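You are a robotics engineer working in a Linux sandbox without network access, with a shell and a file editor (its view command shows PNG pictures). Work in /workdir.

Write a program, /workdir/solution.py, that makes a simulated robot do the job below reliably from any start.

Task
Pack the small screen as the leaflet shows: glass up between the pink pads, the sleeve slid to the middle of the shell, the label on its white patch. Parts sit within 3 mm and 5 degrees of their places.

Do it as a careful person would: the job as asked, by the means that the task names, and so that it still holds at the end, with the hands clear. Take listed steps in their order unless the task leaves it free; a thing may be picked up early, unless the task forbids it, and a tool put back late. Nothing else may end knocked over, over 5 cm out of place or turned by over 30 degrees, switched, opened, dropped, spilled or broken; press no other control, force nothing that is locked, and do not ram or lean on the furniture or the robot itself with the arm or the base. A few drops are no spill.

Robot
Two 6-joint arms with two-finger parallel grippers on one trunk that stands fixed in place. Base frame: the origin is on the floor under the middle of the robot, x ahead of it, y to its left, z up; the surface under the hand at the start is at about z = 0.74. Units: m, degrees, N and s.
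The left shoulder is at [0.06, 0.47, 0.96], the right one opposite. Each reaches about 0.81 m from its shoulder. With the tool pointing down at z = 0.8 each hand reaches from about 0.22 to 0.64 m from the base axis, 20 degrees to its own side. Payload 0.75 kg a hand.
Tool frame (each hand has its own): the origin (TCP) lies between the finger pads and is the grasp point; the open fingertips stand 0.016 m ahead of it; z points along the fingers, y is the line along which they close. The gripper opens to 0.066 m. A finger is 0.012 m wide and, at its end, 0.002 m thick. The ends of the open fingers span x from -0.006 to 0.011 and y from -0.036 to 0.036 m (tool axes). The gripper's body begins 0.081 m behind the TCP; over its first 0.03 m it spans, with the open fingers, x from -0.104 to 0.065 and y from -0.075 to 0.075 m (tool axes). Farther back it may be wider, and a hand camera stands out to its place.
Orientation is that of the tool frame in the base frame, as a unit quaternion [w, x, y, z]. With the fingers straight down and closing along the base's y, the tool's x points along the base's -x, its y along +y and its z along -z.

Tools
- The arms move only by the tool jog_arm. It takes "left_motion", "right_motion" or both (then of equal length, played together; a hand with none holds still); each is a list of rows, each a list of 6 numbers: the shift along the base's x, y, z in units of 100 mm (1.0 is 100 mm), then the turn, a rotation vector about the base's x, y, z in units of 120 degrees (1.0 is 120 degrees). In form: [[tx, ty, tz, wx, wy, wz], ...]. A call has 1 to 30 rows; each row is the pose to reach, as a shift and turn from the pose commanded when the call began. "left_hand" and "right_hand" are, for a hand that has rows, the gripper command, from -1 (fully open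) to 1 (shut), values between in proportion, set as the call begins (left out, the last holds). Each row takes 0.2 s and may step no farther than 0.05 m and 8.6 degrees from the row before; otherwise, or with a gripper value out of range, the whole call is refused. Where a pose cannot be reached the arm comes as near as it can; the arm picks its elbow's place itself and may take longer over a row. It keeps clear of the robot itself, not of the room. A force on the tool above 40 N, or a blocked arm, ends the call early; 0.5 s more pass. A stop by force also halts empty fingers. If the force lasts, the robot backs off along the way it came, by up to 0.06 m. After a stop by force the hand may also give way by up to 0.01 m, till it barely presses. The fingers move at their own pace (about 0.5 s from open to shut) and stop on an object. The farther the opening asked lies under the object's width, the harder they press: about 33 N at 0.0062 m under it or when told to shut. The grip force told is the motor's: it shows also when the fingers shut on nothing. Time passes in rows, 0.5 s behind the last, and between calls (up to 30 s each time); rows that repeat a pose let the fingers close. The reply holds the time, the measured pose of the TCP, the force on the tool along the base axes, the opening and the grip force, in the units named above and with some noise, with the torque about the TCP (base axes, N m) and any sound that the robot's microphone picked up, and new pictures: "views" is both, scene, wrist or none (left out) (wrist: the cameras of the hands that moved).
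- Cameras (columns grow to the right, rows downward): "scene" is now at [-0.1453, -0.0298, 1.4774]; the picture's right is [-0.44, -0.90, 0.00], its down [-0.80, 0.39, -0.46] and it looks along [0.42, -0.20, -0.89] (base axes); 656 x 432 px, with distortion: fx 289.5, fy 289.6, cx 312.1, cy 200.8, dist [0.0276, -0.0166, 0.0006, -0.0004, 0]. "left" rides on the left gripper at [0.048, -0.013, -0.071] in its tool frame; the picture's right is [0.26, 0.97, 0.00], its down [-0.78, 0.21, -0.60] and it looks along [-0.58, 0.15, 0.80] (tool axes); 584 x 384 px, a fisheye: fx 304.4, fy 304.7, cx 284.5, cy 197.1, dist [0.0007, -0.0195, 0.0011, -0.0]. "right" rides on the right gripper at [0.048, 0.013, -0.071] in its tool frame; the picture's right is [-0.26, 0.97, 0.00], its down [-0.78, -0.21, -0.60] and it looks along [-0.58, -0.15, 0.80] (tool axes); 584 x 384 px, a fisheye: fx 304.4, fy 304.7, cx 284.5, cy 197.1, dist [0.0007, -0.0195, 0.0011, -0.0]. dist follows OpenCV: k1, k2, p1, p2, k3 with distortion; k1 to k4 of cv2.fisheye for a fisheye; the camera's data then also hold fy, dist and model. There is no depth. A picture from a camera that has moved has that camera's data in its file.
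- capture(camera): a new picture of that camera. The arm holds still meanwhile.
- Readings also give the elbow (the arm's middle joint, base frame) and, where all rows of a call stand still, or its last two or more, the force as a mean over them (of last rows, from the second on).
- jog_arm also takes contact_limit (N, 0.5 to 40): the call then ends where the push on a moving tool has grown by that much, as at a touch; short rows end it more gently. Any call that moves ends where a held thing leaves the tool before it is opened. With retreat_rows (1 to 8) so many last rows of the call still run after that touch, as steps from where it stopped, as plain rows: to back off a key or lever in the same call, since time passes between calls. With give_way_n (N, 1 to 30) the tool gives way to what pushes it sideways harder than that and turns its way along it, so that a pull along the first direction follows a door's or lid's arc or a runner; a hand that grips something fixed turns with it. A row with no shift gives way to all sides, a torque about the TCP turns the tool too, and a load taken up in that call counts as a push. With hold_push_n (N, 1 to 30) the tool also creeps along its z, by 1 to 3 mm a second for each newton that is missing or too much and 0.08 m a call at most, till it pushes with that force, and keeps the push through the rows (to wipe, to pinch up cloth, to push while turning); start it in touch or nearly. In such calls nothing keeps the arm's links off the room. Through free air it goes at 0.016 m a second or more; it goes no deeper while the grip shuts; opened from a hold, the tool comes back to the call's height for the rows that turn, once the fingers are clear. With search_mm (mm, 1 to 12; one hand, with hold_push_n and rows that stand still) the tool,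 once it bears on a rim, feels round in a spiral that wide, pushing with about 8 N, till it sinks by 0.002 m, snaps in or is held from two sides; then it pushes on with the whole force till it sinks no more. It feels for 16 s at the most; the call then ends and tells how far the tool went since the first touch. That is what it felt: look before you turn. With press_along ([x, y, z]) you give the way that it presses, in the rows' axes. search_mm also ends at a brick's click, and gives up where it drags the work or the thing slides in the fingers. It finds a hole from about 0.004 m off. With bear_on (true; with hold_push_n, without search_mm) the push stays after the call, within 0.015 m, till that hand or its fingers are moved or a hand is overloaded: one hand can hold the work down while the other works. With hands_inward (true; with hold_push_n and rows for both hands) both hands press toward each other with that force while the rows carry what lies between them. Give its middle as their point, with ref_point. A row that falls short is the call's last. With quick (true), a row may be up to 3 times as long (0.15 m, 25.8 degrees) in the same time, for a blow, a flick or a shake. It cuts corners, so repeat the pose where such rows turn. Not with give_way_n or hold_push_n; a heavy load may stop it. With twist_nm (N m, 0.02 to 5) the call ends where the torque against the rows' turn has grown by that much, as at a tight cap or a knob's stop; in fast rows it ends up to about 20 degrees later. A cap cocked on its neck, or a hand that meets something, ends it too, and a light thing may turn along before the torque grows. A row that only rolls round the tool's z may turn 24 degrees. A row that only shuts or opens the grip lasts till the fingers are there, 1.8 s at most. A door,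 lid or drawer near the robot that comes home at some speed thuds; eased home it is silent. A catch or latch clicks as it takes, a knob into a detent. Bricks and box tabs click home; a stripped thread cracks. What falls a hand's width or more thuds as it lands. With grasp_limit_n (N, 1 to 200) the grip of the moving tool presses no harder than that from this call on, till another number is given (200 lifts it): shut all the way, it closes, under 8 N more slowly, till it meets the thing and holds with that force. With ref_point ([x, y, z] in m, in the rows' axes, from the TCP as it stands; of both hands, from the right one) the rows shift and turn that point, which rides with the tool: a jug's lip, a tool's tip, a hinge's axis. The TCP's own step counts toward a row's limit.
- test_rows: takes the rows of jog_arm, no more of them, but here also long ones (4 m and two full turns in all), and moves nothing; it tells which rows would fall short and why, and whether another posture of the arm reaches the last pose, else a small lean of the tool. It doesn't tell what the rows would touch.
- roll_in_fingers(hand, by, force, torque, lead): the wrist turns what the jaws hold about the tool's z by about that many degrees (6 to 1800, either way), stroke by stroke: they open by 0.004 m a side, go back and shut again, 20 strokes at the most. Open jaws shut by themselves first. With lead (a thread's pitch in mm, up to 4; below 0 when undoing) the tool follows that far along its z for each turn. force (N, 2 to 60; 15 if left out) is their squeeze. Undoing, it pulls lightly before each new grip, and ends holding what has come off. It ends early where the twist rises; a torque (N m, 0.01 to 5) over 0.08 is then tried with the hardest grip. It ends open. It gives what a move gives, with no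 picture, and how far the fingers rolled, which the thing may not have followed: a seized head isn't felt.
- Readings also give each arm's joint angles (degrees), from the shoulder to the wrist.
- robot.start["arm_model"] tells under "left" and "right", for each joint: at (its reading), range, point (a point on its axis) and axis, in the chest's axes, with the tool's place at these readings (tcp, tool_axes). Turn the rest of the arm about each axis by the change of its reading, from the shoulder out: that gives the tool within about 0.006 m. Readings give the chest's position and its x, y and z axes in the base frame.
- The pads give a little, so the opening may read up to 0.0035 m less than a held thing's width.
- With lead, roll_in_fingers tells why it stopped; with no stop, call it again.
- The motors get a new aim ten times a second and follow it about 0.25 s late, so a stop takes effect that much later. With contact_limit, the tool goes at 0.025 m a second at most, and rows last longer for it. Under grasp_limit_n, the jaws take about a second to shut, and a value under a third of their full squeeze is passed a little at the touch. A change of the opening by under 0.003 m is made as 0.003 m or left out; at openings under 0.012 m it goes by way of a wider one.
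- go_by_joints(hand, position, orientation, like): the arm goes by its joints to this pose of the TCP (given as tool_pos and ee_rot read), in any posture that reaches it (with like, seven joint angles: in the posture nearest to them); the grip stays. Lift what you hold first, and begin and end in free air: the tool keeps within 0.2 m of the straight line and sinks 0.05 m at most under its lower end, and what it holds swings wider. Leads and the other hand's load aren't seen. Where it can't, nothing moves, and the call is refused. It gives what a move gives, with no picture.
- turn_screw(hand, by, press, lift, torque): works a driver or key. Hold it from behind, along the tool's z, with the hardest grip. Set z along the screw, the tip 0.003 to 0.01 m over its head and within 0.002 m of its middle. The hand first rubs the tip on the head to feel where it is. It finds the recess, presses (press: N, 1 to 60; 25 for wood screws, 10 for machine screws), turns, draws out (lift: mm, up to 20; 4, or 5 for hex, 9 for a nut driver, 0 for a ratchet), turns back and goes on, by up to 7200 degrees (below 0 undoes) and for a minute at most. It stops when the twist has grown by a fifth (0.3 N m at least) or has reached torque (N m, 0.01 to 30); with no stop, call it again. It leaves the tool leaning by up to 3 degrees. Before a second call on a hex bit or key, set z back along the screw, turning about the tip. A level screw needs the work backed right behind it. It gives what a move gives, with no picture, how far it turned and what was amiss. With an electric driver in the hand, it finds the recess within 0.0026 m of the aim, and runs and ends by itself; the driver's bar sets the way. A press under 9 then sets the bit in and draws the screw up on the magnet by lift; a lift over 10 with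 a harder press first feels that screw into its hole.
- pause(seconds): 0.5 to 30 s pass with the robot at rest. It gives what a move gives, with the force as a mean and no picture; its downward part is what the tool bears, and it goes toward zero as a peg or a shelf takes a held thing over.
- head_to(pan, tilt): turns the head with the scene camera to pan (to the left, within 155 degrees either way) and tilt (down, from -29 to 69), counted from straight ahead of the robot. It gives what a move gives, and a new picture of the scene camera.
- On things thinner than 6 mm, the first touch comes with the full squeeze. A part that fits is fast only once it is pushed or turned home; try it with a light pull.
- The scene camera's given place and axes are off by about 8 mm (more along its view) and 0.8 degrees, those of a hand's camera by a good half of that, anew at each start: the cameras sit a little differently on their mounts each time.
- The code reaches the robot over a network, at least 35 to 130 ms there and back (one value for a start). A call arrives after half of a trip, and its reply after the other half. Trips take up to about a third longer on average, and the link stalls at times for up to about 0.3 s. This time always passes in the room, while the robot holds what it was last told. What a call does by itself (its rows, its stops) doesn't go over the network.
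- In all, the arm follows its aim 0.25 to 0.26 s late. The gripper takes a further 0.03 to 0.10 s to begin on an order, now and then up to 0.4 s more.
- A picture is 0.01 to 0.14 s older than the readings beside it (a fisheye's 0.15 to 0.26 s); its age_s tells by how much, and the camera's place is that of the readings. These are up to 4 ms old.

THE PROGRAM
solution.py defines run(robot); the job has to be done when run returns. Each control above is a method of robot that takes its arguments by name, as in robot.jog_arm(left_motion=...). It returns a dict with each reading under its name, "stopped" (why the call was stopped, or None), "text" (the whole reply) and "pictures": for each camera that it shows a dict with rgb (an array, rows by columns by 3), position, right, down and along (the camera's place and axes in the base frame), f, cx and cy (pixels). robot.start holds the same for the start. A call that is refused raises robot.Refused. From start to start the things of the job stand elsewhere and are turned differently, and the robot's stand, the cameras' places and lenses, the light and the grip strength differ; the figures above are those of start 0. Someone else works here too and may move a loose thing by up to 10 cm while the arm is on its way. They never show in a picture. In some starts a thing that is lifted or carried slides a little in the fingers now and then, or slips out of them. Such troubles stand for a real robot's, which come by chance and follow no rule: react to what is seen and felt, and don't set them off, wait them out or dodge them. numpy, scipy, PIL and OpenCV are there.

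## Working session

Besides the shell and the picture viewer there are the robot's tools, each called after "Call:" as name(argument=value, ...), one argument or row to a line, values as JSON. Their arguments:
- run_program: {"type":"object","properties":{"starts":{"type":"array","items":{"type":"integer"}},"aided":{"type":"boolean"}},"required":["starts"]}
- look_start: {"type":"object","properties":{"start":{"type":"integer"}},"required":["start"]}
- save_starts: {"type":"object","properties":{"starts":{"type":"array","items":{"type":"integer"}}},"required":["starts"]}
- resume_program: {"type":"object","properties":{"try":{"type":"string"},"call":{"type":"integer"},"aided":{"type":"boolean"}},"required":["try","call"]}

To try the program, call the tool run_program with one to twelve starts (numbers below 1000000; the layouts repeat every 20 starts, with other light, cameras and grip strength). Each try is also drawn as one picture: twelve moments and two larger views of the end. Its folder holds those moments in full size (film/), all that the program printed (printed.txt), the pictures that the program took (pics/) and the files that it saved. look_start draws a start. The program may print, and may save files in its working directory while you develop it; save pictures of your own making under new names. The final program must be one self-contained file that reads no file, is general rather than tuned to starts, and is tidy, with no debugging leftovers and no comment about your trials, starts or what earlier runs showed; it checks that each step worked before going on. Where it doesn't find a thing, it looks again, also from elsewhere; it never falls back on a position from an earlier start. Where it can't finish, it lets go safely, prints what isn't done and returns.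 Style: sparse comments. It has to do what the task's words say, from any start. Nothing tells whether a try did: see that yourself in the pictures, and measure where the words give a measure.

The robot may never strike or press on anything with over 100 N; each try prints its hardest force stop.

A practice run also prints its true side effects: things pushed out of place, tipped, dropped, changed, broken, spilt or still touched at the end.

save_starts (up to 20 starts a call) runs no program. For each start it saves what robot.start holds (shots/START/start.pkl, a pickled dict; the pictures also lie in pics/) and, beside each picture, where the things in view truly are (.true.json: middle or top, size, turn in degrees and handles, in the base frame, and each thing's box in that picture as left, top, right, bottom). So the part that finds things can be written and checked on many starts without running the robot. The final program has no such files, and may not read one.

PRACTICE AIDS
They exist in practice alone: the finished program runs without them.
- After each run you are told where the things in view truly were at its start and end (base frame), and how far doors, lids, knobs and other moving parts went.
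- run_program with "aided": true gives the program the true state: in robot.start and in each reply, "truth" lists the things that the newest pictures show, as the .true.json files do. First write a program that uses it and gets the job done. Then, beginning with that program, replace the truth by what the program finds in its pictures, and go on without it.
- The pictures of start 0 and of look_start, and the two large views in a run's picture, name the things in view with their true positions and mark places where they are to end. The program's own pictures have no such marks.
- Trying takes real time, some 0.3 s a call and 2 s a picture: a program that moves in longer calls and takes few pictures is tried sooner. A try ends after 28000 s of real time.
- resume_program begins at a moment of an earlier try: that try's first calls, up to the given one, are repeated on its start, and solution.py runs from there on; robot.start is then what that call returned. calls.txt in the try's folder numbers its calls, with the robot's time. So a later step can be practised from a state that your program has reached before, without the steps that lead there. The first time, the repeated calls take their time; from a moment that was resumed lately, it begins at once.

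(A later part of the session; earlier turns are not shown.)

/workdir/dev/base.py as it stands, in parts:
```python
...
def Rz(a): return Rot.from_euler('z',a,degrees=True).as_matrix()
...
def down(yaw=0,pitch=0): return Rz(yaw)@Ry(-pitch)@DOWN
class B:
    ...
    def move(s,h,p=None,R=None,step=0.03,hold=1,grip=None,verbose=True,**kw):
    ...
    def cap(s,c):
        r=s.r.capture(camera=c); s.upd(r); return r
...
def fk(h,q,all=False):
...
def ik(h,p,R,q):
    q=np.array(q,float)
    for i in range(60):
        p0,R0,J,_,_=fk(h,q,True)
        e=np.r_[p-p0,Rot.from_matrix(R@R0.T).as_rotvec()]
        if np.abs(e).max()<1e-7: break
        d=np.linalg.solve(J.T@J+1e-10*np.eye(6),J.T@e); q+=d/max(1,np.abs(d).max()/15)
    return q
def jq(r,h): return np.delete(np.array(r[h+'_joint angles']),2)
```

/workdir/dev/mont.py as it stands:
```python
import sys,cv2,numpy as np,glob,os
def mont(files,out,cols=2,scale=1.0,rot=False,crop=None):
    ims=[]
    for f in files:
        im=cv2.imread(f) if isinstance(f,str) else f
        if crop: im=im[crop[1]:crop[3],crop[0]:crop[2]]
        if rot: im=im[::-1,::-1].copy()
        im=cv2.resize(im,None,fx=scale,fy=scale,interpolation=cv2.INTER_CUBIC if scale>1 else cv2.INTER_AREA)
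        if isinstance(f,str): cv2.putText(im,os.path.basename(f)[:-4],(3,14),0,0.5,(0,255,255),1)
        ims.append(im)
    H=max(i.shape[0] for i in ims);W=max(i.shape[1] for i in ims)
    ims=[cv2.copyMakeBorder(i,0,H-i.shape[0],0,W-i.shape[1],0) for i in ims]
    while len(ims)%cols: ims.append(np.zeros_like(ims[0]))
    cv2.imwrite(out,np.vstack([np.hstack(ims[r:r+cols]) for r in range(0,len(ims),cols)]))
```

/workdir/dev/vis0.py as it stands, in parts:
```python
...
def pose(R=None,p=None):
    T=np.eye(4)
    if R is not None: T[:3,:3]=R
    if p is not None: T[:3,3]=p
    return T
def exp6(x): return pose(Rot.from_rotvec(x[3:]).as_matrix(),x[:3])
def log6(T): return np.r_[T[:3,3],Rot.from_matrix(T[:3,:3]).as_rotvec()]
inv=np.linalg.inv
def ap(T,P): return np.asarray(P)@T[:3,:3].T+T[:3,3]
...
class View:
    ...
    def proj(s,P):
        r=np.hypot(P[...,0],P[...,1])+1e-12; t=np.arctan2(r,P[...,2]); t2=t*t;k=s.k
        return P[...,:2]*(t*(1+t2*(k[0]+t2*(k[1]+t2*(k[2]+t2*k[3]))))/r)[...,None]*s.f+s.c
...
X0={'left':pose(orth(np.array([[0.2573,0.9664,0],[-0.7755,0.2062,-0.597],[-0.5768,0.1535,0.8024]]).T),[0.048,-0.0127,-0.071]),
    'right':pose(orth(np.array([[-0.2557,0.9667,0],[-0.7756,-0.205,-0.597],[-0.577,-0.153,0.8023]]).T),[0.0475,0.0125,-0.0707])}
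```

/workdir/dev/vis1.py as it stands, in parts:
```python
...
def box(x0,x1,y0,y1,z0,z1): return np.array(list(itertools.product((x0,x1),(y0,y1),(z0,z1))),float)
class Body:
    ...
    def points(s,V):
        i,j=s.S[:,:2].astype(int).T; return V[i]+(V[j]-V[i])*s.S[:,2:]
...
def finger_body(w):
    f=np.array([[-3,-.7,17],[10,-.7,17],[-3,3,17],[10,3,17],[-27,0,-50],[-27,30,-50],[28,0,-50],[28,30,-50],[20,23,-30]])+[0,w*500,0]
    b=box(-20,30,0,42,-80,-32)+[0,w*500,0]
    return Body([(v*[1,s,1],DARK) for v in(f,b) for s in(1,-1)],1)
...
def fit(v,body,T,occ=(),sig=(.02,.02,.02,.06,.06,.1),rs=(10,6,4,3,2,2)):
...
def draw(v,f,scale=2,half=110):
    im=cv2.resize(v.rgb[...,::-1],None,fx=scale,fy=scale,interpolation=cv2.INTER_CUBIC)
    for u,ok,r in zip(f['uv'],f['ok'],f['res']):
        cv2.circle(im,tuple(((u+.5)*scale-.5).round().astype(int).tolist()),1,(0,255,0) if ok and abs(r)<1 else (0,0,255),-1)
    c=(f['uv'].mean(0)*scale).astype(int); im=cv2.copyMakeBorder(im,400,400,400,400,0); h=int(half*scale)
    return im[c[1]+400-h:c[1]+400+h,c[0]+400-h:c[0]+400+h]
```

View /workdir/v/a.png

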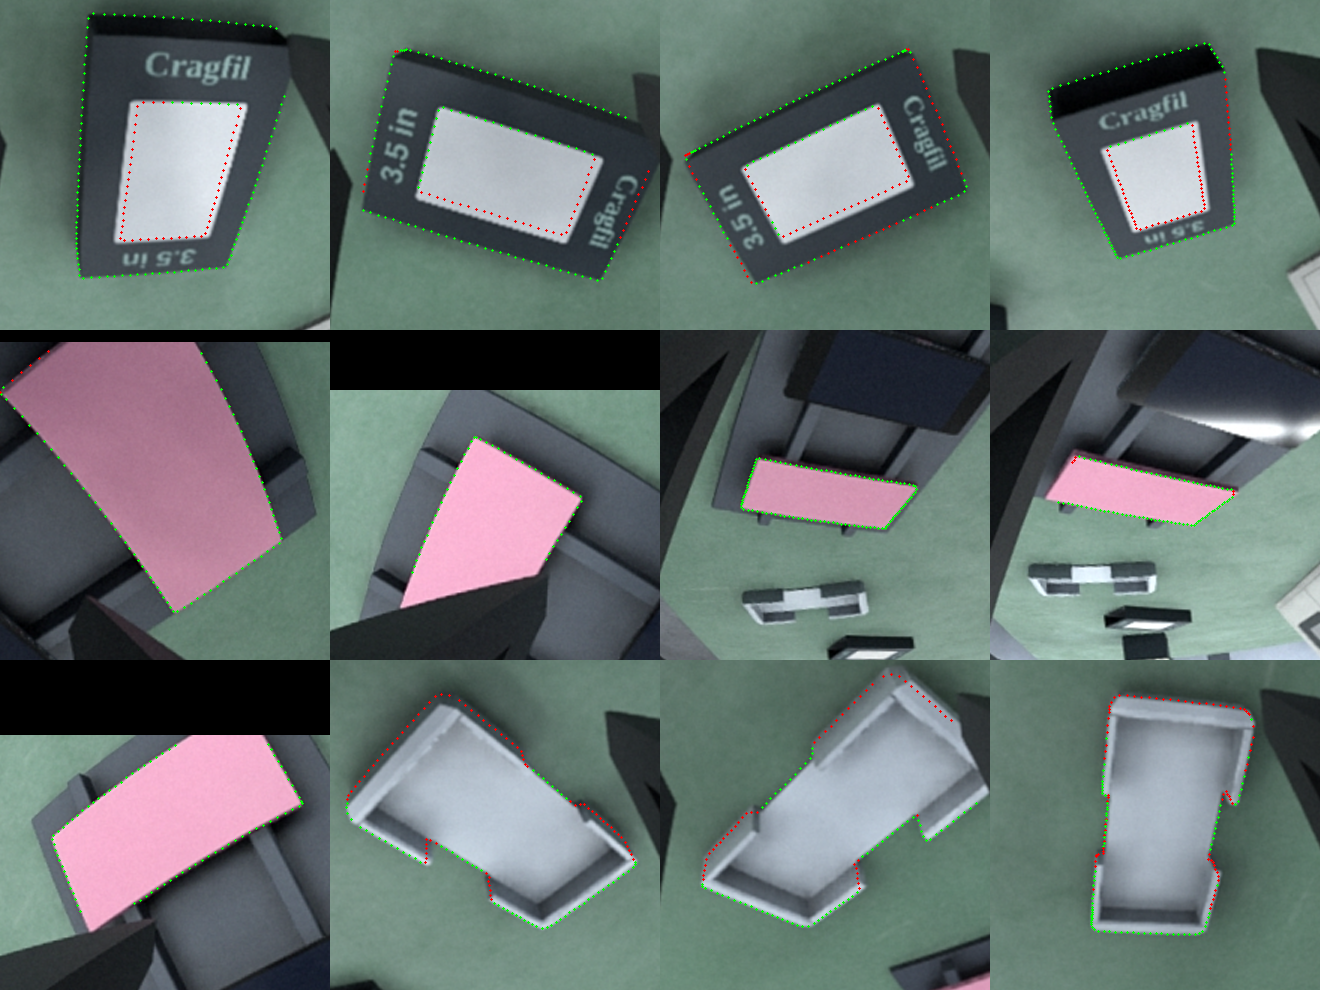

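```bash
cd /workdir/dev; cat > o2.py <<'E'
from vis1 import *
from mont import mont
O=pickle.load(open('o1.pkl','rb'))
def calib(name,mk,par,prior):
    obs=[o for o in O if o['name']==name and len(o['f']['idx'])>80]
    for o in obs: o['v']=View(o['pic']); o['occ']=[(finger_body(o['r'][o['h']+'_width']),inv(o['X']))]
    par0=dict(par)
    for rnd,rs in enumerate([(6,4,3),(4,3),(3,2),(2,2),(2,2)]):
        b=Body(mk(**par)); keys=list(prior); dP=[]
        for k in keys:
            p2=dict(par); p2[k]+=0.01; dP.append((b.points(np.vstack([v for v,m in mk(**p2)])/1000)-b.P)/0.01)
        A=np.diag([1/prior[k]**2 for k in keys]); g=A@[par[k]-par0[k] for k in keys]; G=[]
        for o in obs:
            v=o['v']; f=o['f']=fit(v,b,o['f']['T'],o['occ'],rs=rs); T=f['T']; P=b.P[f['idx']]
            F=lambda T,P:((v.proj(ap(T,P))-f['e'])*f['n']).sum(1)
            r0=F(T,P); J=np.array([(F(T@exp6(d*1e-6),P)-r0)/1e-6 for d in np.eye(6)]).T
            Jp=np.array([(F(T,P+d[f['idx']]*0.01)-r0)/0.01 for d in dP]).T
            w=f['ok']/(1+(r0/(0.3*rs[-1]))**2); Hi=inv(J.T@(J*w[:,None])); B=Jp.T@(J*w[:,None])
            A+=Jp.T@(Jp*w[:,None])-B@Hi@B.T; g+=Jp.T@(w*r0)-B@Hi@(J.T@(w*r0)); G.append((f['good'],np.median(np.abs(r0[f['ok']]))))
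        for k,d in zip(keys,np.linalg.solve(A,g)): par[k]-=d
        print(np.mean(G,0),{k:round(float(v),2) for k,v in par.items()})
    return [draw(o['v'],o['f'],2,80) for o in obs[::5][:8]]
ims=calib('card sleeve',sleeve_parts,dict(L=48,W=30,H=17,pl=29,pw=17),dict(W=1,H=1,pl=2,pw=2))
calib('foam pad',pad_parts,dict(L=49,W=24.5,H=4),dict(W=1,H=1))
ims=calib('moulded screen shell',shell_parts,dict(L=57,W=28,H=14,nl=5,ty=2,tt=2,tb=2,nh=19,fw=23,ft=1.5,wi=26,li=50.5),dict(W=1,H=.5,nl=1,ty=1,tt=1,tb=1,nh=2,fw=2,ft=1,wi=1))
for o in O: o.pop('v',0); o.pop('occ',0)
pickle.dump(O,open('o2.pkl','wb')); mont(ims,'../v/a.png',4)
E
time python3 o2.py
```

```text
[0.7881 0.2505] {'L': 48.0, 'W': 29.82, 'H': 17.21, 'pl': 28.93, 'pw': 18.02}
[0.947 0.084] {'L': 48.0, 'W': 29.83, 'H': 17.22, 'pl': 28.92, 'pw': 18.06}
[0.9471 0.0804] {'L': 48.0, 'W': 29.83, 'H': 17.22, 'pl': 28.92, 'pw': 18.07}
[0.9469 0.0799] {'L': 48.0, 'W': 29.83, 'H': 17.22, 'pl': 28.92, 'pw': 18.07}
[0.9469 0.0805] {'L': 48.0, 'W': 29.83, 'H': 17.22, 'pl': 28.92, 'pw': 18.07}
[0.9631 0.134 ] {'L': 49.0, 'W': 24.55, 'H': 3.3}
[0.9625 0.1229] {'L': 49.0, 'W': 24.56, 'H': 3.01}
[0.9588 0.1185] {'L': 49.0, 'W': 24.56, 'H': 2.87}
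[0.9626 0.1155] {'L': 49.0, 'W': 24.58, 'H': 2.54}
[0.9617 0.1153] {'L': 49.0, 'W': 24.58, 'H': 2.4}
[0.5793 0.3224] {'L': 57.0, 'W': 28.34, 'H': 14.05, 'nl': 4.47, 'ty': 2.33, 'tt': 1.81, 'tb': 1.97, 'nh': 17.36, 'fw': 24.31, 'ft': 1.94, 'wi': 25.29, 'li': 50.5}
[0.8004 0.1684] {'L': 57.0, 'W': 28.35, 'H': 14.04, 'nl': 4.28, 'ty': 2.53, 'tt': 1.88, 'tb': 2.11, 'nh': 17.06, 'fw': 24.44, 'ft': 1.94, 'wi': 25.18, 'li': 50.5}
[0.8105 0.1466] {'L': 57.0, 'W': 28.34, 'H': 14.05, 'nl': 4.23, 'ty': 2.64, 'tt': 1.93, 'tb': 2.01, 'nh': 17.03, 'fw': 24.43, 'ft': 1.97, 'wi': 25.14, 'li': 50.5}
[0.8118 0.1465] {'L': 57.0, 'W': 28.33, 'H': 14.03, 'nl': 4.22, 'ty': 2.69, 'tt': 1.95, 'tb': 1.96, 'nh': 17.01, 'fw': 24.42, 'ft': 1.96, 'wi': 25.13, 'li': 50.5}
[0.81   0.1473] {'L': 57.0, 'W': 28.32, 'H': 14.03, 'nl': 4.21, 'ty': 2.71, 'tt': 1.96, 'tb': 1.97, 'nh': 17.0, 'fw': 24.42, 'ft': 1.96, 'wi': 25.12, 'li': 50.5}
real	0m8.230s
user	0m7.967s
sys	0m0.476s
```

View /workdir/v/a.png

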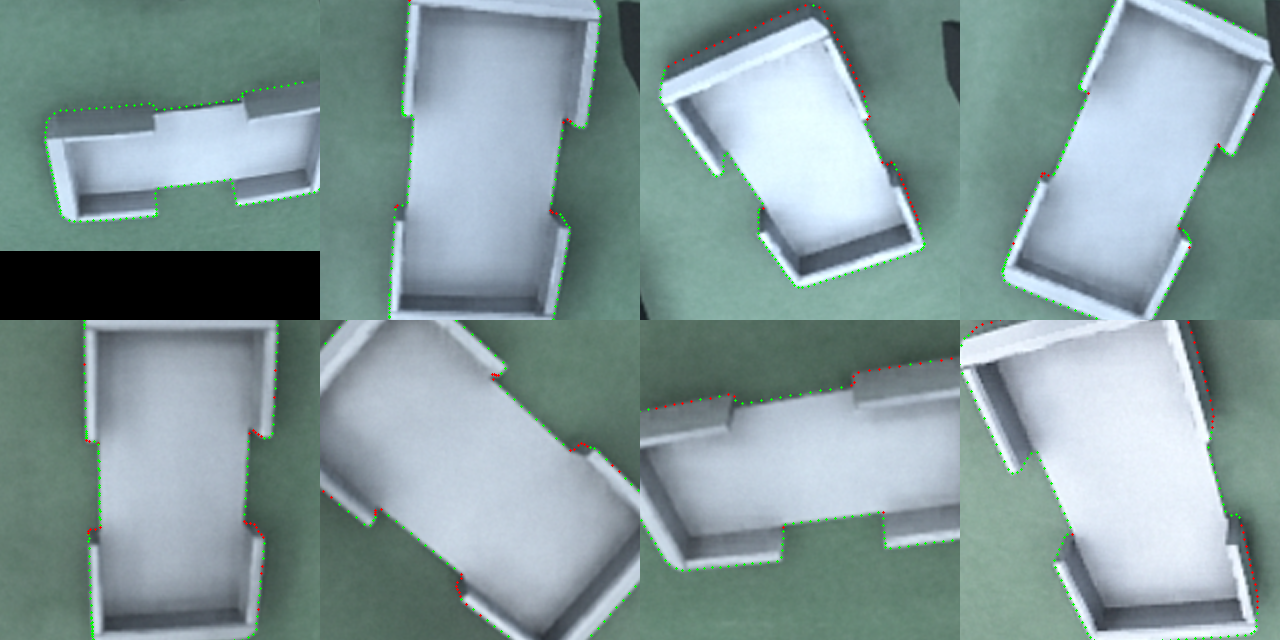

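```bash
cd /workdir/dev; cat > a1.py <<'E'
from vis1 import *
O=pickle.load(open('o2.pkl','rb'))
np.set_printoptions(precision=2,formatter={'float':lambda v:'%5.2f'%v})
for st in(0,2,13):
  for h in('left','right'):
    obs=[o for o in O if o['st']==st and o['h']==h and len(o['f']['idx'])>90 and o['f']['good']>0.7]
    keys=sorted({tuple(o['Tw'][:2,3]) for o in obs})
    for o in obs:
        o['k']=keys.index(tuple(o['Tw'][:2,3])); C=inv(o['f']['H'])+np.diag([.2e-3]*3+[.002]*3)**2; o['L']=np.linalg.cholesky(inv(C)).T
        o['q']=ik(h,o['Hr'][:3,3],o['Hr'][:3,:3],o['q']); p,R,J,P,A=fk(h,o['q'],True)
        o['g']=np.array([0,P[2][:2]@[0,0]+np.linalg.norm(P[4][:2]-P[0][:2])-.3,np.linalg.norm(P[4][:2]-P[0][:2])-np.linalg.norm(P[2][:2]-P[0][:2]),*(np.cross(R[:,2],[0,0,-1])@A[3:5].T),0])
        o['lag']=ik(h,*o['cmd'],o['q'])-o['q']
    for model in ('tool','joint','both','both+g','both+g+lag'):
        def res(z,raw=False):
            out=[];pr=[]
            for o in obs:
                dq=z[:6]*(model!='tool')+z[12:18]*o['g']*('+g' in model)+z[18:24]*np.tanh((o['lag']-[0,.6,-1,0,0,0])/0.2)*('lag' in model)
                p,R=fk(h,o['q']+dq); H=pose(R,p)@exp6(z[6:12]*[1e-3,1e-3,1e-3,.01745,.01745,.01745]*(model!='joint'))
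                d=z[24+3*o['k']:27+3*o['k']]; Tw=o['Tw']@exp6(np.r_[d[:2]*1e-3,0,0,0,d[2]*.01745])
                e=log6(inv(o['f']['T'])@inv(H@o['X'])@Tw); out.append(e if raw else o['L']@e)
            if raw: return np.array(out)
            return np.r_[np.concatenate(out),z[:6]/2,z[6:12]/4,z[12:18]/5,z[18:24]/1,z[24:]/0.3]
        r=least_squares(res,np.zeros(24+3*len(keys)),loss='soft_l1'); z=r.x; e=res(z,True)
        print(st,h,len(obs),model.ljust(10),'%.0f'%r.cost,'rms',np.sqrt((e**2).mean(0))*[1e3,1e3,1e3,57,57,57],'dq',z[:6],'tool',z[6:12],*(['g',z[13:17]] if '+g' in model else []),*(['lag',z[18:24]] if 'lag' in model else []))
E
time python3 a1.py
```

```text
0 left 9 tool       344 rms [ 4.42  2.03  3.20  1.68  1.33  1.06] dq [ 0.00  0.00  0.00  0.00  0.00  0.00] tool [ 0.78 -1.34  3.77 -1.52  0.59  3.31]
0 left 9 joint      81 rms [ 0.38  0.72  0.51  1.56  0.33  0.39] dq [ 0.97  0.19  0.15 -2.81 -0.33 -1.03] tool [ 0.00 -0.00 -0.00  0.00 -0.00  0.00]
0 left 9 both       75 rms [ 0.17  0.74  0.60  1.39  0.36  0.34] dq [ 0.98  0.34 -0.08 -2.91 -0.04 -0.18] tool [ 0.28 -0.25  0.60 -0.16 -0.47  0.73]
0 left 9 both+g     71 rms [ 0.17  0.67  0.75  1.35  0.24  0.33] dq [ 1.00 -0.09  0.64 -2.93 -0.22 -0.16] tool [-0.24 -0.02  2.95  0.04 -0.30  0.66] g [-0.42 -1.63  0.62 -0.03]
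0 left 9 both+g+lag 68 rms [ 0.22  0.69  0.85  1.29  0.25  0.34] dq [ 1.49  0.09  0.76 -2.53 -0.29 -0.16] tool [ 0.13 -0.13  2.30 -0.01 -0.38  0.65] g [-0.97 -2.22  0.74 -0.38] lag [-0.47 -0.04  0.01  0.41  0.06  0.07]
0 right 35 tool       741 rms [ 1.49  1.80  2.15  0.56  0.84  0.32] dq [ 0.00  0.00  0.00  0.00  0.00  0.00] tool [-1.11  1.42  0.88  0.74  0.64  0.06]
0 right 35 joint      116 rms [ 0.44  0.55  0.45  0.27  0.29  0.10] dq [ 0.76  0.41 -0.61 -1.57  0.67  0.60] tool [ 0.00  0.00 -0.00 -0.00  0.00  0.00]
0 right 35 both       54 rms [ 0.27  0.36  0.38  0.26  0.29  0.10] dq [ 0.74  0.27 -0.49 -1.57  0.64  0.13] tool [-1.00 -0.04  0.52 -0.05  0.03  0.52]
0 right 35 both+g     51 rms [ 0.26  0.37  0.39  0.26  0.28  0.09] dq [ 0.73  0.24 -0.44 -1.57  0.68  0.13] tool [-1.04 -0.04  0.92 -0.06  0.05  0.51] g [-0.12 -0.30  0.17  0.07]
0 right 35 both+g+lag 49 rms [ 0.26  0.36  0.38  0.26  0.28  0.10] dq [ 0.73  0.24 -0.44 -1.56  0.67  0.13] tool [-1.01 -0.15  0.94 -0.03  0.05  0.51] g [-0.07 -0.37  0.18  0.02] lag [-0.01  0.00  0.00 -0.02 -0.03  0.02]
2 left 7 tool       236 rms [ 2.63  3.39  2.99  1.04  1.29  0.46] dq [ 0.00  0.00  0.00  0.00  0.00  0.00] tool [-1.53  0.67  2.48 -1.46 -0.44  4.54]
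2 left 7 joint      69 rms [ 0.49  0.71  0.65  1.22  0.28  0.32] dq [ 0.88 -0.14  0.47 -1.15 -1.90 -3.63] tool [-0.00 -0.00  0.00  0.00 -0.00 -0.00]
2 left 7 both       59 rms [ 0.20  1.00  0.63  1.17  0.21  0.32] dq [ 0.85 -0.96  1.14 -1.17 -2.26 -0.61] tool [-0.49  0.70  3.33  0.45  0.11  2.90]
2 left 7 both+g     41 rms [ 0.13  0.41  0.50  0.97  0.19  0.34] dq [ 0.63 -1.30  0.87 -1.04 -1.61 -0.59] tool [-0.15 -0.60  4.62  0.23 -0.19  2.76] g [ 2.37  0.05  2.36  0.99]
2 left 7 both+g+lag 35 rms [ 0.07  0.40  0.41  0.89  0.25  0.35] dq [ 0.52 -1.48  1.73 -0.74 -1.74 -0.61] tool [-2.67 -3.20  4.24  0.41 -0.25  2.89] g [ 2.71 -2.71  2.26  0.66] lag [-0.23 -0.31 -0.27  0.37  0.19 -0.08]
2 right 24 tool       373 rms [ 1.95  0.55  1.28  0.44  0.69  0.24] dq [ 0.00  0.00  0.00  0.00  0.00  0.00] tool [-0.54 -0.83  0.22 -0.47 -0.98 -0.80]
2 right 24 joint      87 rms [ 0.44  0.40  0.50  0.21  0.21  0.17] dq [ 0.19 -0.05  0.05  0.93 -1.09 -0.80] tool [-0.00  0.00  0.00  0.00 -0.00 -0.00]
2 right 24 both       58 rms [ 0.23  0.19  0.36  0.20  0.20  0.17] dq [ 0.29  0.07 -0.18  0.88 -0.97 -0.15] tool [-0.88 -0.09  0.07 -0.02 -0.01 -0.61]
2 right 24 both+g     46 rms [ 0.27  0.23  0.30  0.20  0.23  0.17] dq [ 0.20 -0.12  0.04  0.92 -1.09 -0.15] tool [-0.63 -0.01 -0.24  0.02 -0.06 -0.59] g [ 0.69  0.21  0.06 -0.18]
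2 right 24 both+g+lag 43 rms [ 0.29  0.22  0.26  0.20  0.23  0.17] dq [ 0.20 -0.09  0.01  0.92 -1.07 -0.14] tool [-0.66 -0.04 -0.23  0.02 -0.06 -0.58] g [ 0.47  0.30  0.06 -0.19] lag [-0.00  0.03  0.01  0.01 -0.02  0.01]
13 left 20 tool       564 rms [ 2.29  4.77  2.31  1.10  0.54  0.40] dq [ 0.00  0.00  0.00  0.00  0.00  0.00] tool [ 1.04 -2.92  1.18  1.60 -1.05  0.67]
13 left 20 joint      155 rms [ 1.10  1.75  2.27  1.12  0.36  0.24] dq [-1.64 -0.20  0.52  2.48  0.61 -0.40] tool [ 0.00 -0.00 -0.00  0.00 -0.00 -0.00]
13 left 20 both       91 rms [ 1.04  1.61  2.22  1.01  0.35  0.24] dq [-1.46 -0.28  0.20  2.25  1.03 -0.08] tool [-0.85  1.07  2.06  0.02 -0.34  0.34]
13 left 20 both+g     83 rms [ 1.06  1.60  2.20  1.03  0.37  0.24] dq [-1.54 -0.56  0.81  2.31  0.85 -0.11] tool [-1.22  1.08  2.57  0.18 -0.10  0.43] g [ 0.15 -1.84 -0.36  0.26]
13 left 20 both+g+lag 81 rms [ 1.07  1.63  2.17  1.04  0.36  0.24] dq [-1.59 -0.56  0.57  2.21  0.80 -0.07] tool [-1.07  1.19  2.77  0.13 -0.15  0.29] g [ 0.55 -2.51 -0.22  0.33] lag [ 0.07 -0.01  0.33 -0.12 -0.17 -0.15]
13 right 30 tool       942 rms [ 3.06  1.92  1.78  1.13  1.07  0.64] dq [ 0.00  0.00  0.00  0.00  0.00  0.00] tool [-0.48  1.55  1.73  1.62 -1.59 -0.08]
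13 right 30 joint      82 rms [ 0.41  0.33  0.35  0.15  0.20  0.09] dq [ 1.57 -0.01  0.18 -2.43 -1.86  1.66] tool [ 0.00 -0.00 -0.00  0.00  0.00  0.00]
13 right 30 both       60 rms [ 0.25  0.26  0.31  0.17  0.19  0.09] dq [ 1.59  0.11 -0.01 -2.46 -1.68  0.33] tool [-0.63  0.03  0.00 -0.00 -0.11  1.39]
13 right 30 both+g     46 rms [ 0.24  0.26  0.29  0.17  0.17  0.09] dq [ 1.56 -0.28  0.52 -2.44 -1.79  0.35] tool [-0.57  0.15  0.67  0.02 -0.05  1.49] g [ 0.79 -0.71  0.38 -0.14]
13 right 30 both+g+lag 43 rms [ 0.22  0.24  0.27  0.17  0.17  0.10] dq [ 1.56 -0.24  0.45 -2.44 -1.78  0.36] tool [-0.45  0.09  0.58  0.04 -0.05  1.49] g [ 0.71 -0.51  0.37 -0.12] lag [ 0.00  0.01 -0.02 -0.02 -0.04 -0.04]
real	0m39.321s
user	0m39.432s
sys	0m0.080s
```

```bash
cd /workdir; cat dev/base.py > solution.py; cat >> solution.py <<'E'
def run(robot):
    b=B(robot); D=[]
    def shot(h,tag):
        r=b.cap(h); D.append((tag,h,{k:v for k,v in b.last.items() if k not in('pictures','text')},r['pictures'][h]))
    def test(h,p,R):
        p0,R0=b.cmd[h]
        r=robot.test_rows(**{h+'_motion':[list(map(float,np.r_[(np.array(p)-p0)*10,Rot.from_matrix(R@R0.T).as_rotvec(degrees=True)/120]))]})
        print(p,{k:v for k,v in r.items() if k not in('truth','pictures','text')} if not D else '',r['text'][:330].replace('\n',' | '))
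    b.move('left',[0.33,0.2,0.93],down(-90,50),hold=2,verbose=False)
    b.move('right',[0.35,-0.1,0.86],down(0),hold=2,verbose=False)
    test('right',[0.3,-0.1,0.75],down(0))
    shot('left','side')
    for x in(0.28,0.26,0.24,0.22): test('right',[x,-0.1,0.757],down(0))
    for x in(0.30,0.28,0.26,0.24): test('right',[x,-0.1,0.757],down(90,35))
    b.move('right',[0.35,-0.1,0.86],down(90),hold=2,verbose=False); shot('left','back')
    b.move('right',[0.35,-0.1,0.86],down(90),grip=1,hold=3,verbose=False); shot('left','back')
    b.move('right',[0.35,-0.1,0.86],down(0),hold=2,verbose=False)
    b.move('right',[0.35,-0.1,0.86],down(-90),hold=2,verbose=False,grip=-1); shot('left','front')
    b.move('right',[0.35,-0.1,0.86],down(0),hold=2,verbose=False)
    b.move('right',[0.35,-0.15,0.85],down(90,35),hold=2,verbose=False)
    b.move('left',[0.35,0.1,0.85],down(-90,35),hold=2,verbose=False)
    for y in(-0.04,-0.02,0,0.02,0.04): test('right',[0.35,y,0.85],down(90,35))
    for y in(-0.04,-0.02,0,0.02,0.04): test('right',[0.35,y,0.85],down(90,20))
    b.move('left',[0.33,0.2,0.93],down(-90,50),hold=2,verbose=False)
    b.move('right',[0.33,-0.35,0.88],down(0),hold=2,verbose=False)
    for be,ga in((45,0),(60,0),(75,0),(45,45),(60,45),(45,60),(60,60),(45,-45),(60,-45),(30,60)):
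      for flip in(1,-1):
        a=Rz(20)@[1,0,0]; w=Rz(20)@[0,1,0]; s,c=np.sin(np.radians(be)),np.cos(np.radians(be))
        d=c*a-[0,0,s]; y=(s*a+[0,0,c])*flip; z=np.cos(np.radians(ga))*d+np.sin(np.radians(ga))*w
        R=np.c_[np.cross(y,z),y,z]; print(be,ga,flip,ik('right',np.array([0.28,-0.402,0.785])-0.016*z,R,jq(b.last,'right')).round(),end=' '); test('right',(np.array([0.28,-0.402,0.785])-0.016*z).round(3),R)
    b.move('right',[0.30,-0.3,0.85],down(-90,-30),hold=2,verbose=False); shot('right','label')
    b.move('right',[0.30,-0.34,0.80],down(-80,20),hold=2,verbose=False); shot('right','label')
    b.move('right',[0.35,-0.3,0.9],down(-90,0),hold=2,verbose=False)
    b.move('right',[0.35,-0.2,0.9],down(-120,20),hold=2,verbose=False); shot('right','platform')
    pickle.dump(D,open('D.pkl','wb'))
E
```

```text
(no output)
```

Call:
run_program(
  starts=[0],
)

```text
start 0: the program ran to its end; ended at 48 s after 61 calls; force stops 0; side effects: none; picture: runs/005_start0/film.png
truly, at the start (base frame, m): moulded screen shell middle [0.388, -0.142, 0.747], turned -178.0 degrees; foam pad middle [0.439, 0.03, 0.756], turned 17.0 degrees; small phone screen middle [0.41, 0.121, 0.756], turned 17.0 degrees; foam pad middle [0.382, 0.211, 0.756], turned 17.0 degrees; card sleeve middle [0.432, -0.275, 0.749], turned -21.0 degrees; sleeve label middle [0.295, -0.397, 0.785], turned 20.0 degrees; ribbed pad rest middle [0.41, 0.121, 0.747], turned -73.0 degrees; label block middle [0.32, -0.388, 0.762], turned -70.0 degrees; sleeve leaflet middle [0.68, -0.005, 0.873], turned -80.0 degrees
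truly, at the end (base frame, m): moulded screen shell middle [0.388, -0.142, 0.747], turned -178.0 degrees; foam pad middle [0.439, 0.03, 0.756], turned 17.0 degrees; small phone screen middle [0.41, 0.121, 0.756], turned 17.0 degrees; foam pad middle [0.382, 0.211, 0.756], turned 17.0 degrees; card sleeve middle [0.432, -0.275, 0.749], turned -21.0 degrees; sleeve label middle [0.295, -0.397, 0.785], turned 20.0 degrees; ribbed pad rest middle [0.41, 0.121, 0.747], turned -73.0 degrees; label block middle [0.32, -0.388, 0.762], turned -70.0 degrees; sleeve leaflet middle [0.68, -0.005, 0.873], turned -80.0 degrees
very row is in reach
60 45 -1 [ -27.   23.  147.   63.   56. -208.] [ 0.279 -0.415  0.795]  right hand would fall short: row 1 (row 1: joint 6 at its end (1 is at the shoulder); short by 0.029 m and 31.0 degrees; another posture of the arm reaches the last pose)
45 60 1 [-32.  38. 138.  59.  71. -46.] [ 0.279 -0.417  0.791]  every row is in reach
45 60 -1 [ -32.   38.  138.   59.   71. -226.] [ 0.279 -0.417  0.791]  right hand would fall short: row 1 (row 1: joint 6 at its end (1 is at the shoulder); short by 0.05 m and 58.0 degrees; another posture of the arm reaches the last pose)
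60 60 1 [-28.  34. 137.  55.  69. -26.] [ 0.281 -0.416  0.792]  every row is in reach
60 60 -1 [ -28.   34.  137.   55.   69. -206.] [ 0.281 -0.416  0.792]  right hand would fall short: row 1 (row 1: joint 6 at its end (1 is at the shoulder); short by 0.033 m and 36.0 degrees; another posture of the arm reaches the last pose)
45 -45 1 [ 69.  29. 153. -77.  59. 237.] [ 0.269 -0.394  0.793]  right hand would fall short: row 1 (row 1: joint 6 at its end (1 is at the shoulder); short by 0.046 m and 41.0 degrees; no clear posture reaches the last pose from here)
45 -45 -1 [ 69.  29. 153. -77.  59.  57.] [ 0.269 -0.394  0.793]  right hand would fall short: row 1 (row 1: the arm would meet the robot's body; short by 0.026 m and 24.0 degrees; no clear posture reaches the last pose from here; it does with the tool turned by [6.0, 25.0, -15.0] degrees about the base axes)
60 -45 1 [ 63.  22. 150. -69.  55. 210.] [ 0.271 -0.393  0.795]  right hand would fall short: row 1 (row 1: joint 6 at its end (1 is at the shoulder); short by 0.03 m and 25.0 degrees; no clear posture reaches the last pose from here; it does with the tool turned by [3.0, 23.0, -19.0] degrees about the base axes)
60 -45 -1 [ 63.  22. 150. -69.  55.  30.] [ 0.271 -0.393  0.795]  right hand would fall short: row 1 (row 1: the arm would meet the robot's body; short by 0.016 m and 15.0 degrees; no clear posture reaches the last pose from here; it does with the tool turned by [-16.0, 11.0, -23.0] degrees about the base axes)
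30 60 1 [-35.  43. 138.  61.  75. -65.] [ 0.278 -0.417  0.789]  every row is in reach
30 60 -1 [ -35.   43.  138.   61.   75. -245.] [ 0.278 -0.417  0.789]  right hand would fall short: row 1 (row 1: joint 6 at its end (1 is at the shoulder); short by 0.063 m and 77.0 degrees; no clear posture reaches the last pose from here; it does with the tool turned by [-13.0, 3.0, 7.0] degrees about the base axes)
```

```bash
cd /workdir; cut -c1-300 runs/005_start0/printed.txt; cd dev; python3 -c "
from mont import *
import pickle
D=pickle.load(open('../runs/005_start0/D.pkl','rb'))
def g(im): return (255*(im[...,::-1]/255.)**0.7).astype(np.uint8)
mont([g(D[i][3]['rgb']) for i in (0,1,3,4,5,6)],'../v/a.png',2,1.1,rot=True)
"
```

```text
[0.3, -0.1, 0.75] {'stopped': None, 'every row is in reach': ''} every row is in reach
[0.28, -0.1, 0.757]  every row is in reach
[0.26, -0.1, 0.757]  every row is in reach
[0.24, -0.1, 0.757]  every row is in reach
[0.22, -0.1, 0.757]  right hand would fall short: row 1 (row 1: the arm would meet the robot's body; short by 0.006 m and 0.0 degrees; no clear posture reaches the last pose from here; it does with the tool turned by [-11.0, 11.0, 0.0] degrees about the base axes)
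[0.3, -0.1, 0.757]  every row is in reach
[0.28, -0.1, 0.757]  every row is in reach
[0.26, -0.1, 0.757]  every row is in reach
[0.24, -0.1, 0.757]  right hand would fall short: row 1 (row 1: the arm would meet the robot's body; short by 0.02 m and 12.0 degrees; no clear posture reaches the last pose from here; it does with the tool turned by [-11.0, 9.0, 6.0] degrees about the base axes)
[0.35, -0.04, 0.85]  every row is in reach
[0.35, -0.02, 0.85]  every row is in reach
[0.35, 0, 0.85]  every row is in reach
[0.35, 0.02, 0.85]  every row is in reach
[0.35, 0.04, 0.85]  every row is in reach
[0.35, -0.04, 0.85]  every row is in reach
[0.35, -0.02, 0.85]  every row is in reach
[0.35, 0, 0.85]  every row is in reach
[0.35, 0.02, 0.85]  every row is in reach
[0.35, 0.04, 0.85]  every row is in reach
45 0 1 [ 12.  17. 176. 173.  57. -92.] [ 0.269 -0.406  0.796]  right hand would fall short: row 1 (row 1: the arm would meet the robot's body; short by 0.02 m and 14.0 degrees; no clear posture reaches the last pose from here; it does with the tool turned by [-10.0, 28.0, 0.0] degrees about the base
45 0 -1 [  12.   17.  176. -187.   57.   88.] [ 0.269 -0.406  0.796]  right hand would fall short: row 1 (row 1: the arm would meet the robot's body; short by 0.025 m and 25.0 degrees; no clear posture reaches the last pose from here; it does with the tool turned by [-11.0, 28.0, 0.0] degrees about 
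60 0 1 [ 15.  -2. 168. 170.  16. -85.] [ 0.272 -0.405  0.799]  right hand would fall short: row 1 (row 1: the arm can't take that pose from this posture; short by 0.019 m and 12.0 degrees; no clear posture reaches the last pose from here; it does with the tool turned by [-5.0, 14.0, 0.0] degrees abo
60 0 -1 [  15.   -2.  168. -190.   16.   95.] [ 0.272 -0.405  0.799]  right hand would fall short: row 1 (row 1: the arm can't take that pose from this posture; short by 0.015 m and 15.0 degrees; no clear posture reaches the last pose from here; it does with the tool turned by [-12.0, 7.0, -5.0] deg
75 0 1 [ 16.  -3. 157.   5.  11.  81.] [ 0.276 -0.403  0.8  ]  every row is in reach
75 0 -1 [ 16.  -3. 157.   5.  11. -99.] [ 0.276 -0.403  0.8  ]  every row is in reach
45 45 1 [-33.  29. 150.  71.  60. -53.] [ 0.276 -0.415  0.793]  every row is in reach
45 45 -1 [ -33.   29.  150.   71.   60. -233.] [ 0.276 -0.415  0.793]  right hand would fall short: row 1 (row 1: joint 6 at its end (1 is at the shoulder); short by 0.048 m and 52.0 degrees; another posture of the arm reaches the last pose)
60 45 1 [-27.  23. 147.  63.  56. -28.] [ 0.279 -0.415  0.795]  every row is in reach
60 45 -1 [ -27.   23.  147.   63.   56. -208.] [ 0.279 -0.415  0.795]  right hand would fall short: row 1 (row 1: joint 6 at its end (1 is at the shoulder); short by 0.029 m and 31.0 degrees; another posture of the arm reaches the last pose)
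45 60 1 [-32.  38. 138.  59.  71. -46.] [ 0.279 -0.417  0.791]  every row is in reach
45 60 -1 [ -32.   38.  138.   59.   71. -226.] [ 0.279 -0.417  0.791]  right hand would fall short: row 1 (row 1: joint 6 at its end (1 is at the shoulder); short by 0.05 m and 58.0 degrees; another posture of the arm reaches the last pose)
60 60 1 [-28.  34. 137.  55.  69. -26.] [ 0.281 -0.416  0.792]  every row is in reach
60 60 -1 [ -28.   34.  137.   55.   69. -206.] [ 0.281 -0.416  0.792]  right hand would fall short: row 1 (row 1: joint 6 at its end (1 is at the shoulder); short by 0.033 m and 36.0 degrees; another posture of the arm reaches the last pose)
45 -45 1 [ 69.  29. 153. -77.  59. 237.] [ 0.269 -0.394  0.793]  right hand would fall short: row 1 (row 1: joint 6 at its end (1 is at the shoulder); short by 0.046 m and 41.0 degrees; no clear posture reaches the last pose from here)
45 -45 -1 [ 69.  29. 153. -77.  59.  57.] [ 0.269 -0.394  0.793]  right hand would fall short: row 1 (row 1: the arm would meet the robot's body; short by 0.026 m and 24.0 degrees; no clear posture reaches the last pose from here; it does with the tool turned by [6.0, 25.0, -15.0] degrees about the 
60 -45 1 [ 63.  22. 150. -69.  55. 210.] [ 0.271 -0.393  0.795]  right hand would fall short: row 1 (row 1: joint 6 at its end (1 is at the shoulder); short by 0.03 m and 25.0 degrees; no clear posture reaches the last pose from here; it does with the tool turned by [3.0, 23.0, -19.0] degrees about 
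60 -45 -1 [ 63.  22. 150. -69.  55.  30.] [ 0.271 -0.393  0.795]  right hand would fall short: row 1 (row 1: the arm would meet the robot's body; short by 0.016 m and 15.0 degrees; no clear posture reaches the last pose from here; it does with the tool turned by [-16.0, 11.0, -23.0] degrees about th
30 60 1 [-35.  43. 138.  61.  75. -65.] [ 0.278 -0.417  0.789]  every row is in reach
30 60 -1 [ -35.   43.  138.   61.   75. -245.] [ 0.278 -0.417  0.789]  right hand would fall short: row 1 (row 1: joint 6 at its end (1 is at the shoulder); short by 0.063 m and 77.0 degrees; no clear posture reaches the last pose from here; it does with the tool turned by [-13.0, 3.0, 7.0] degrees 
```

View /workdir/v/a.png

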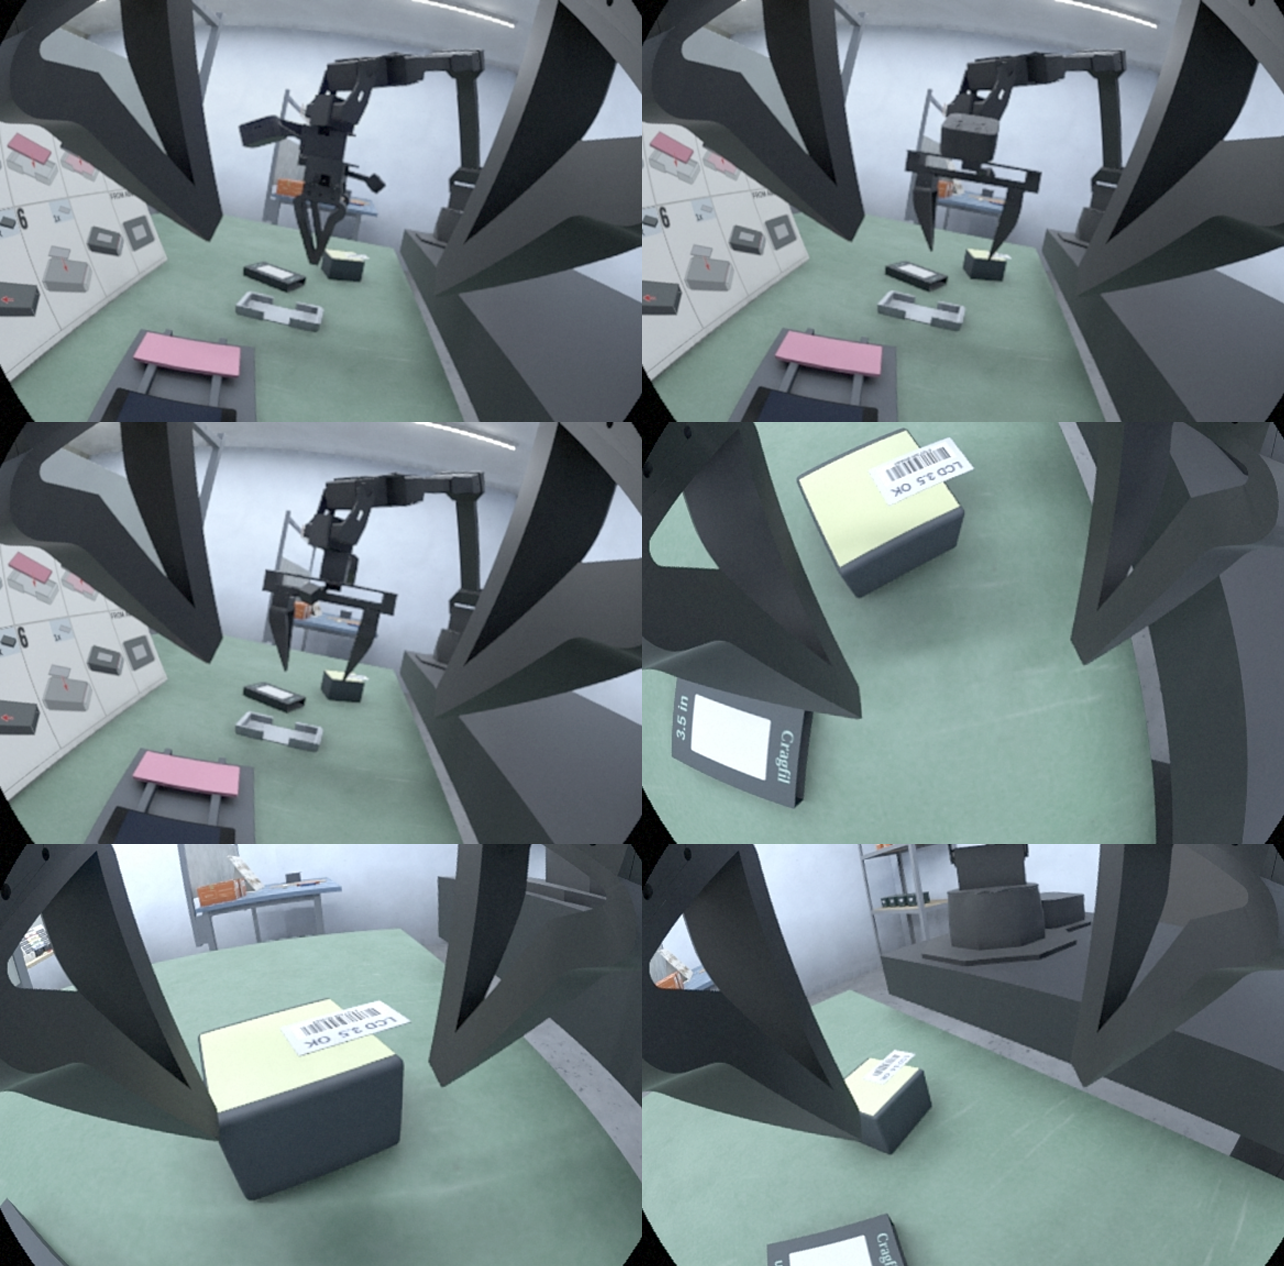

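```bash
cd /workdir/dev; cat > g1.py <<'E'
from vis1 import *
from mont import mont
M,xm=pickle.load(open('fingers.pkl','rb'))
D=pickle.load(open('../runs/005_start0/D.pkl','rb'))
dq={'left':[0.97,0.19,0.15,-2.81,-0.33,-1.03],'right':[0.76,0.41,-0.61,-1.57,0.67,0.60]}
def H(r,h): p,R=fk(h,jq(r,h)+dq[h]); return pose(R,p)
ims=[]
def wire(im,v,T,b,s,c):
    V=box(*b)/1000
    for i,j in itertools.combinations(range(8),2):
        if bin(i^j).count('1')==1:
            u=v.proj(ap(T,V[i]+np.linspace(0,1,30)[:,None]*(V[j]-V[i]))); cv2.polylines(im,[((u+.5)*s).astype(np.int32)],False,c,1)
for i in(0,1,3):
    r=D[i][2]; v=View(D[i][3]); T=inv(H(r,'left')@X0['left']@exp6(xm[0]))@H(r,'right'); s=3
    im=cv2.resize((255*(v.rgb[...,::-1]/255.)**0.6).astype(np.uint8),None,fx=s,fy=s,interpolation=cv2.INTER_CUBIC)
    for b in((-20,22,-75,75,-102,-80),(-28,28,-32,32,-200,-100),(-104,-50,-23,23,-155,-110),(36,65,0,26,-90,-60)): wire(im,v,T,b,s,(0,255,255))
    ims.append(im[400:1050,690:1130][::-1,::-1].copy())
r=D[6][2]; v=View(D[6][3]); T=inv(H(r,'right')@X0['right']@exp6(xm[1])); im=v.rgb[...,::-1].copy()
wire(im,v,T,(0,160,-620,-150,760,833),1,(0,255,255)); wire(im,v,T,(-10,130,-540,-400,833,905),1,(0,255,255)); 
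mont(ims,'../v/a.png',3); cv2.imwrite('../v/b.png',im[::-1,::-1])
E
python3 g1.py
```

```text
(no output)
```

View /workdir/v/a.png

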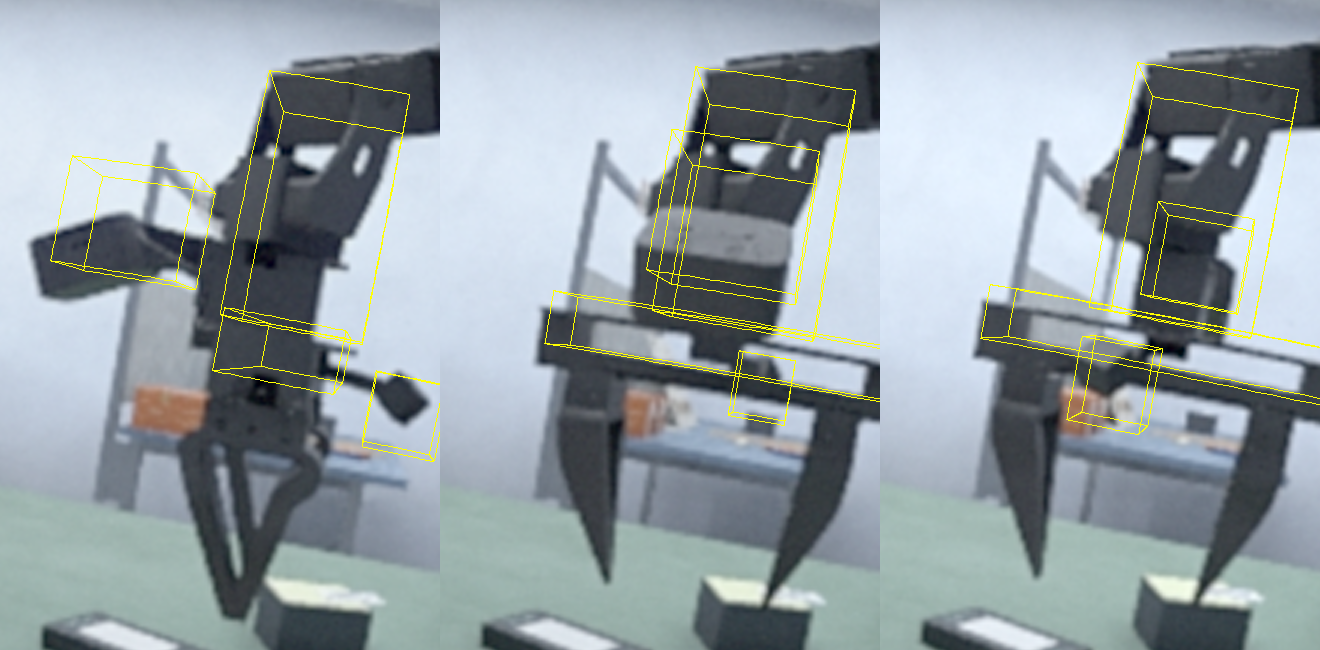

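View /workdir/v/b.png

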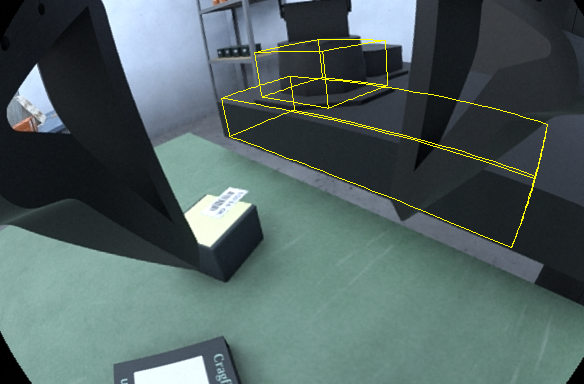

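```bash
cd /workdir/dev; cat > s1.py <<'E'
from vis1 import *
from mont import mont
M,xm=pickle.load(open('fingers.pkl','rb'))
ims=[]
for st in(0,2,13):
    k=0
    for tag,h,p,R,r in pickle.load(open(f'../runs/004_start{st}/D.pkl','rb')):
        if tag=='small phone screen':
            k+=1
            if k%4==1: ims.append((255*(r['pic']['rgb'][60:340,140:440,::-1]/255.)**0.75).astype(np.uint8))
mont(ims,'../v/a.png',4,1.05)
E
python3 s1.py
```

```text
(no output)
```

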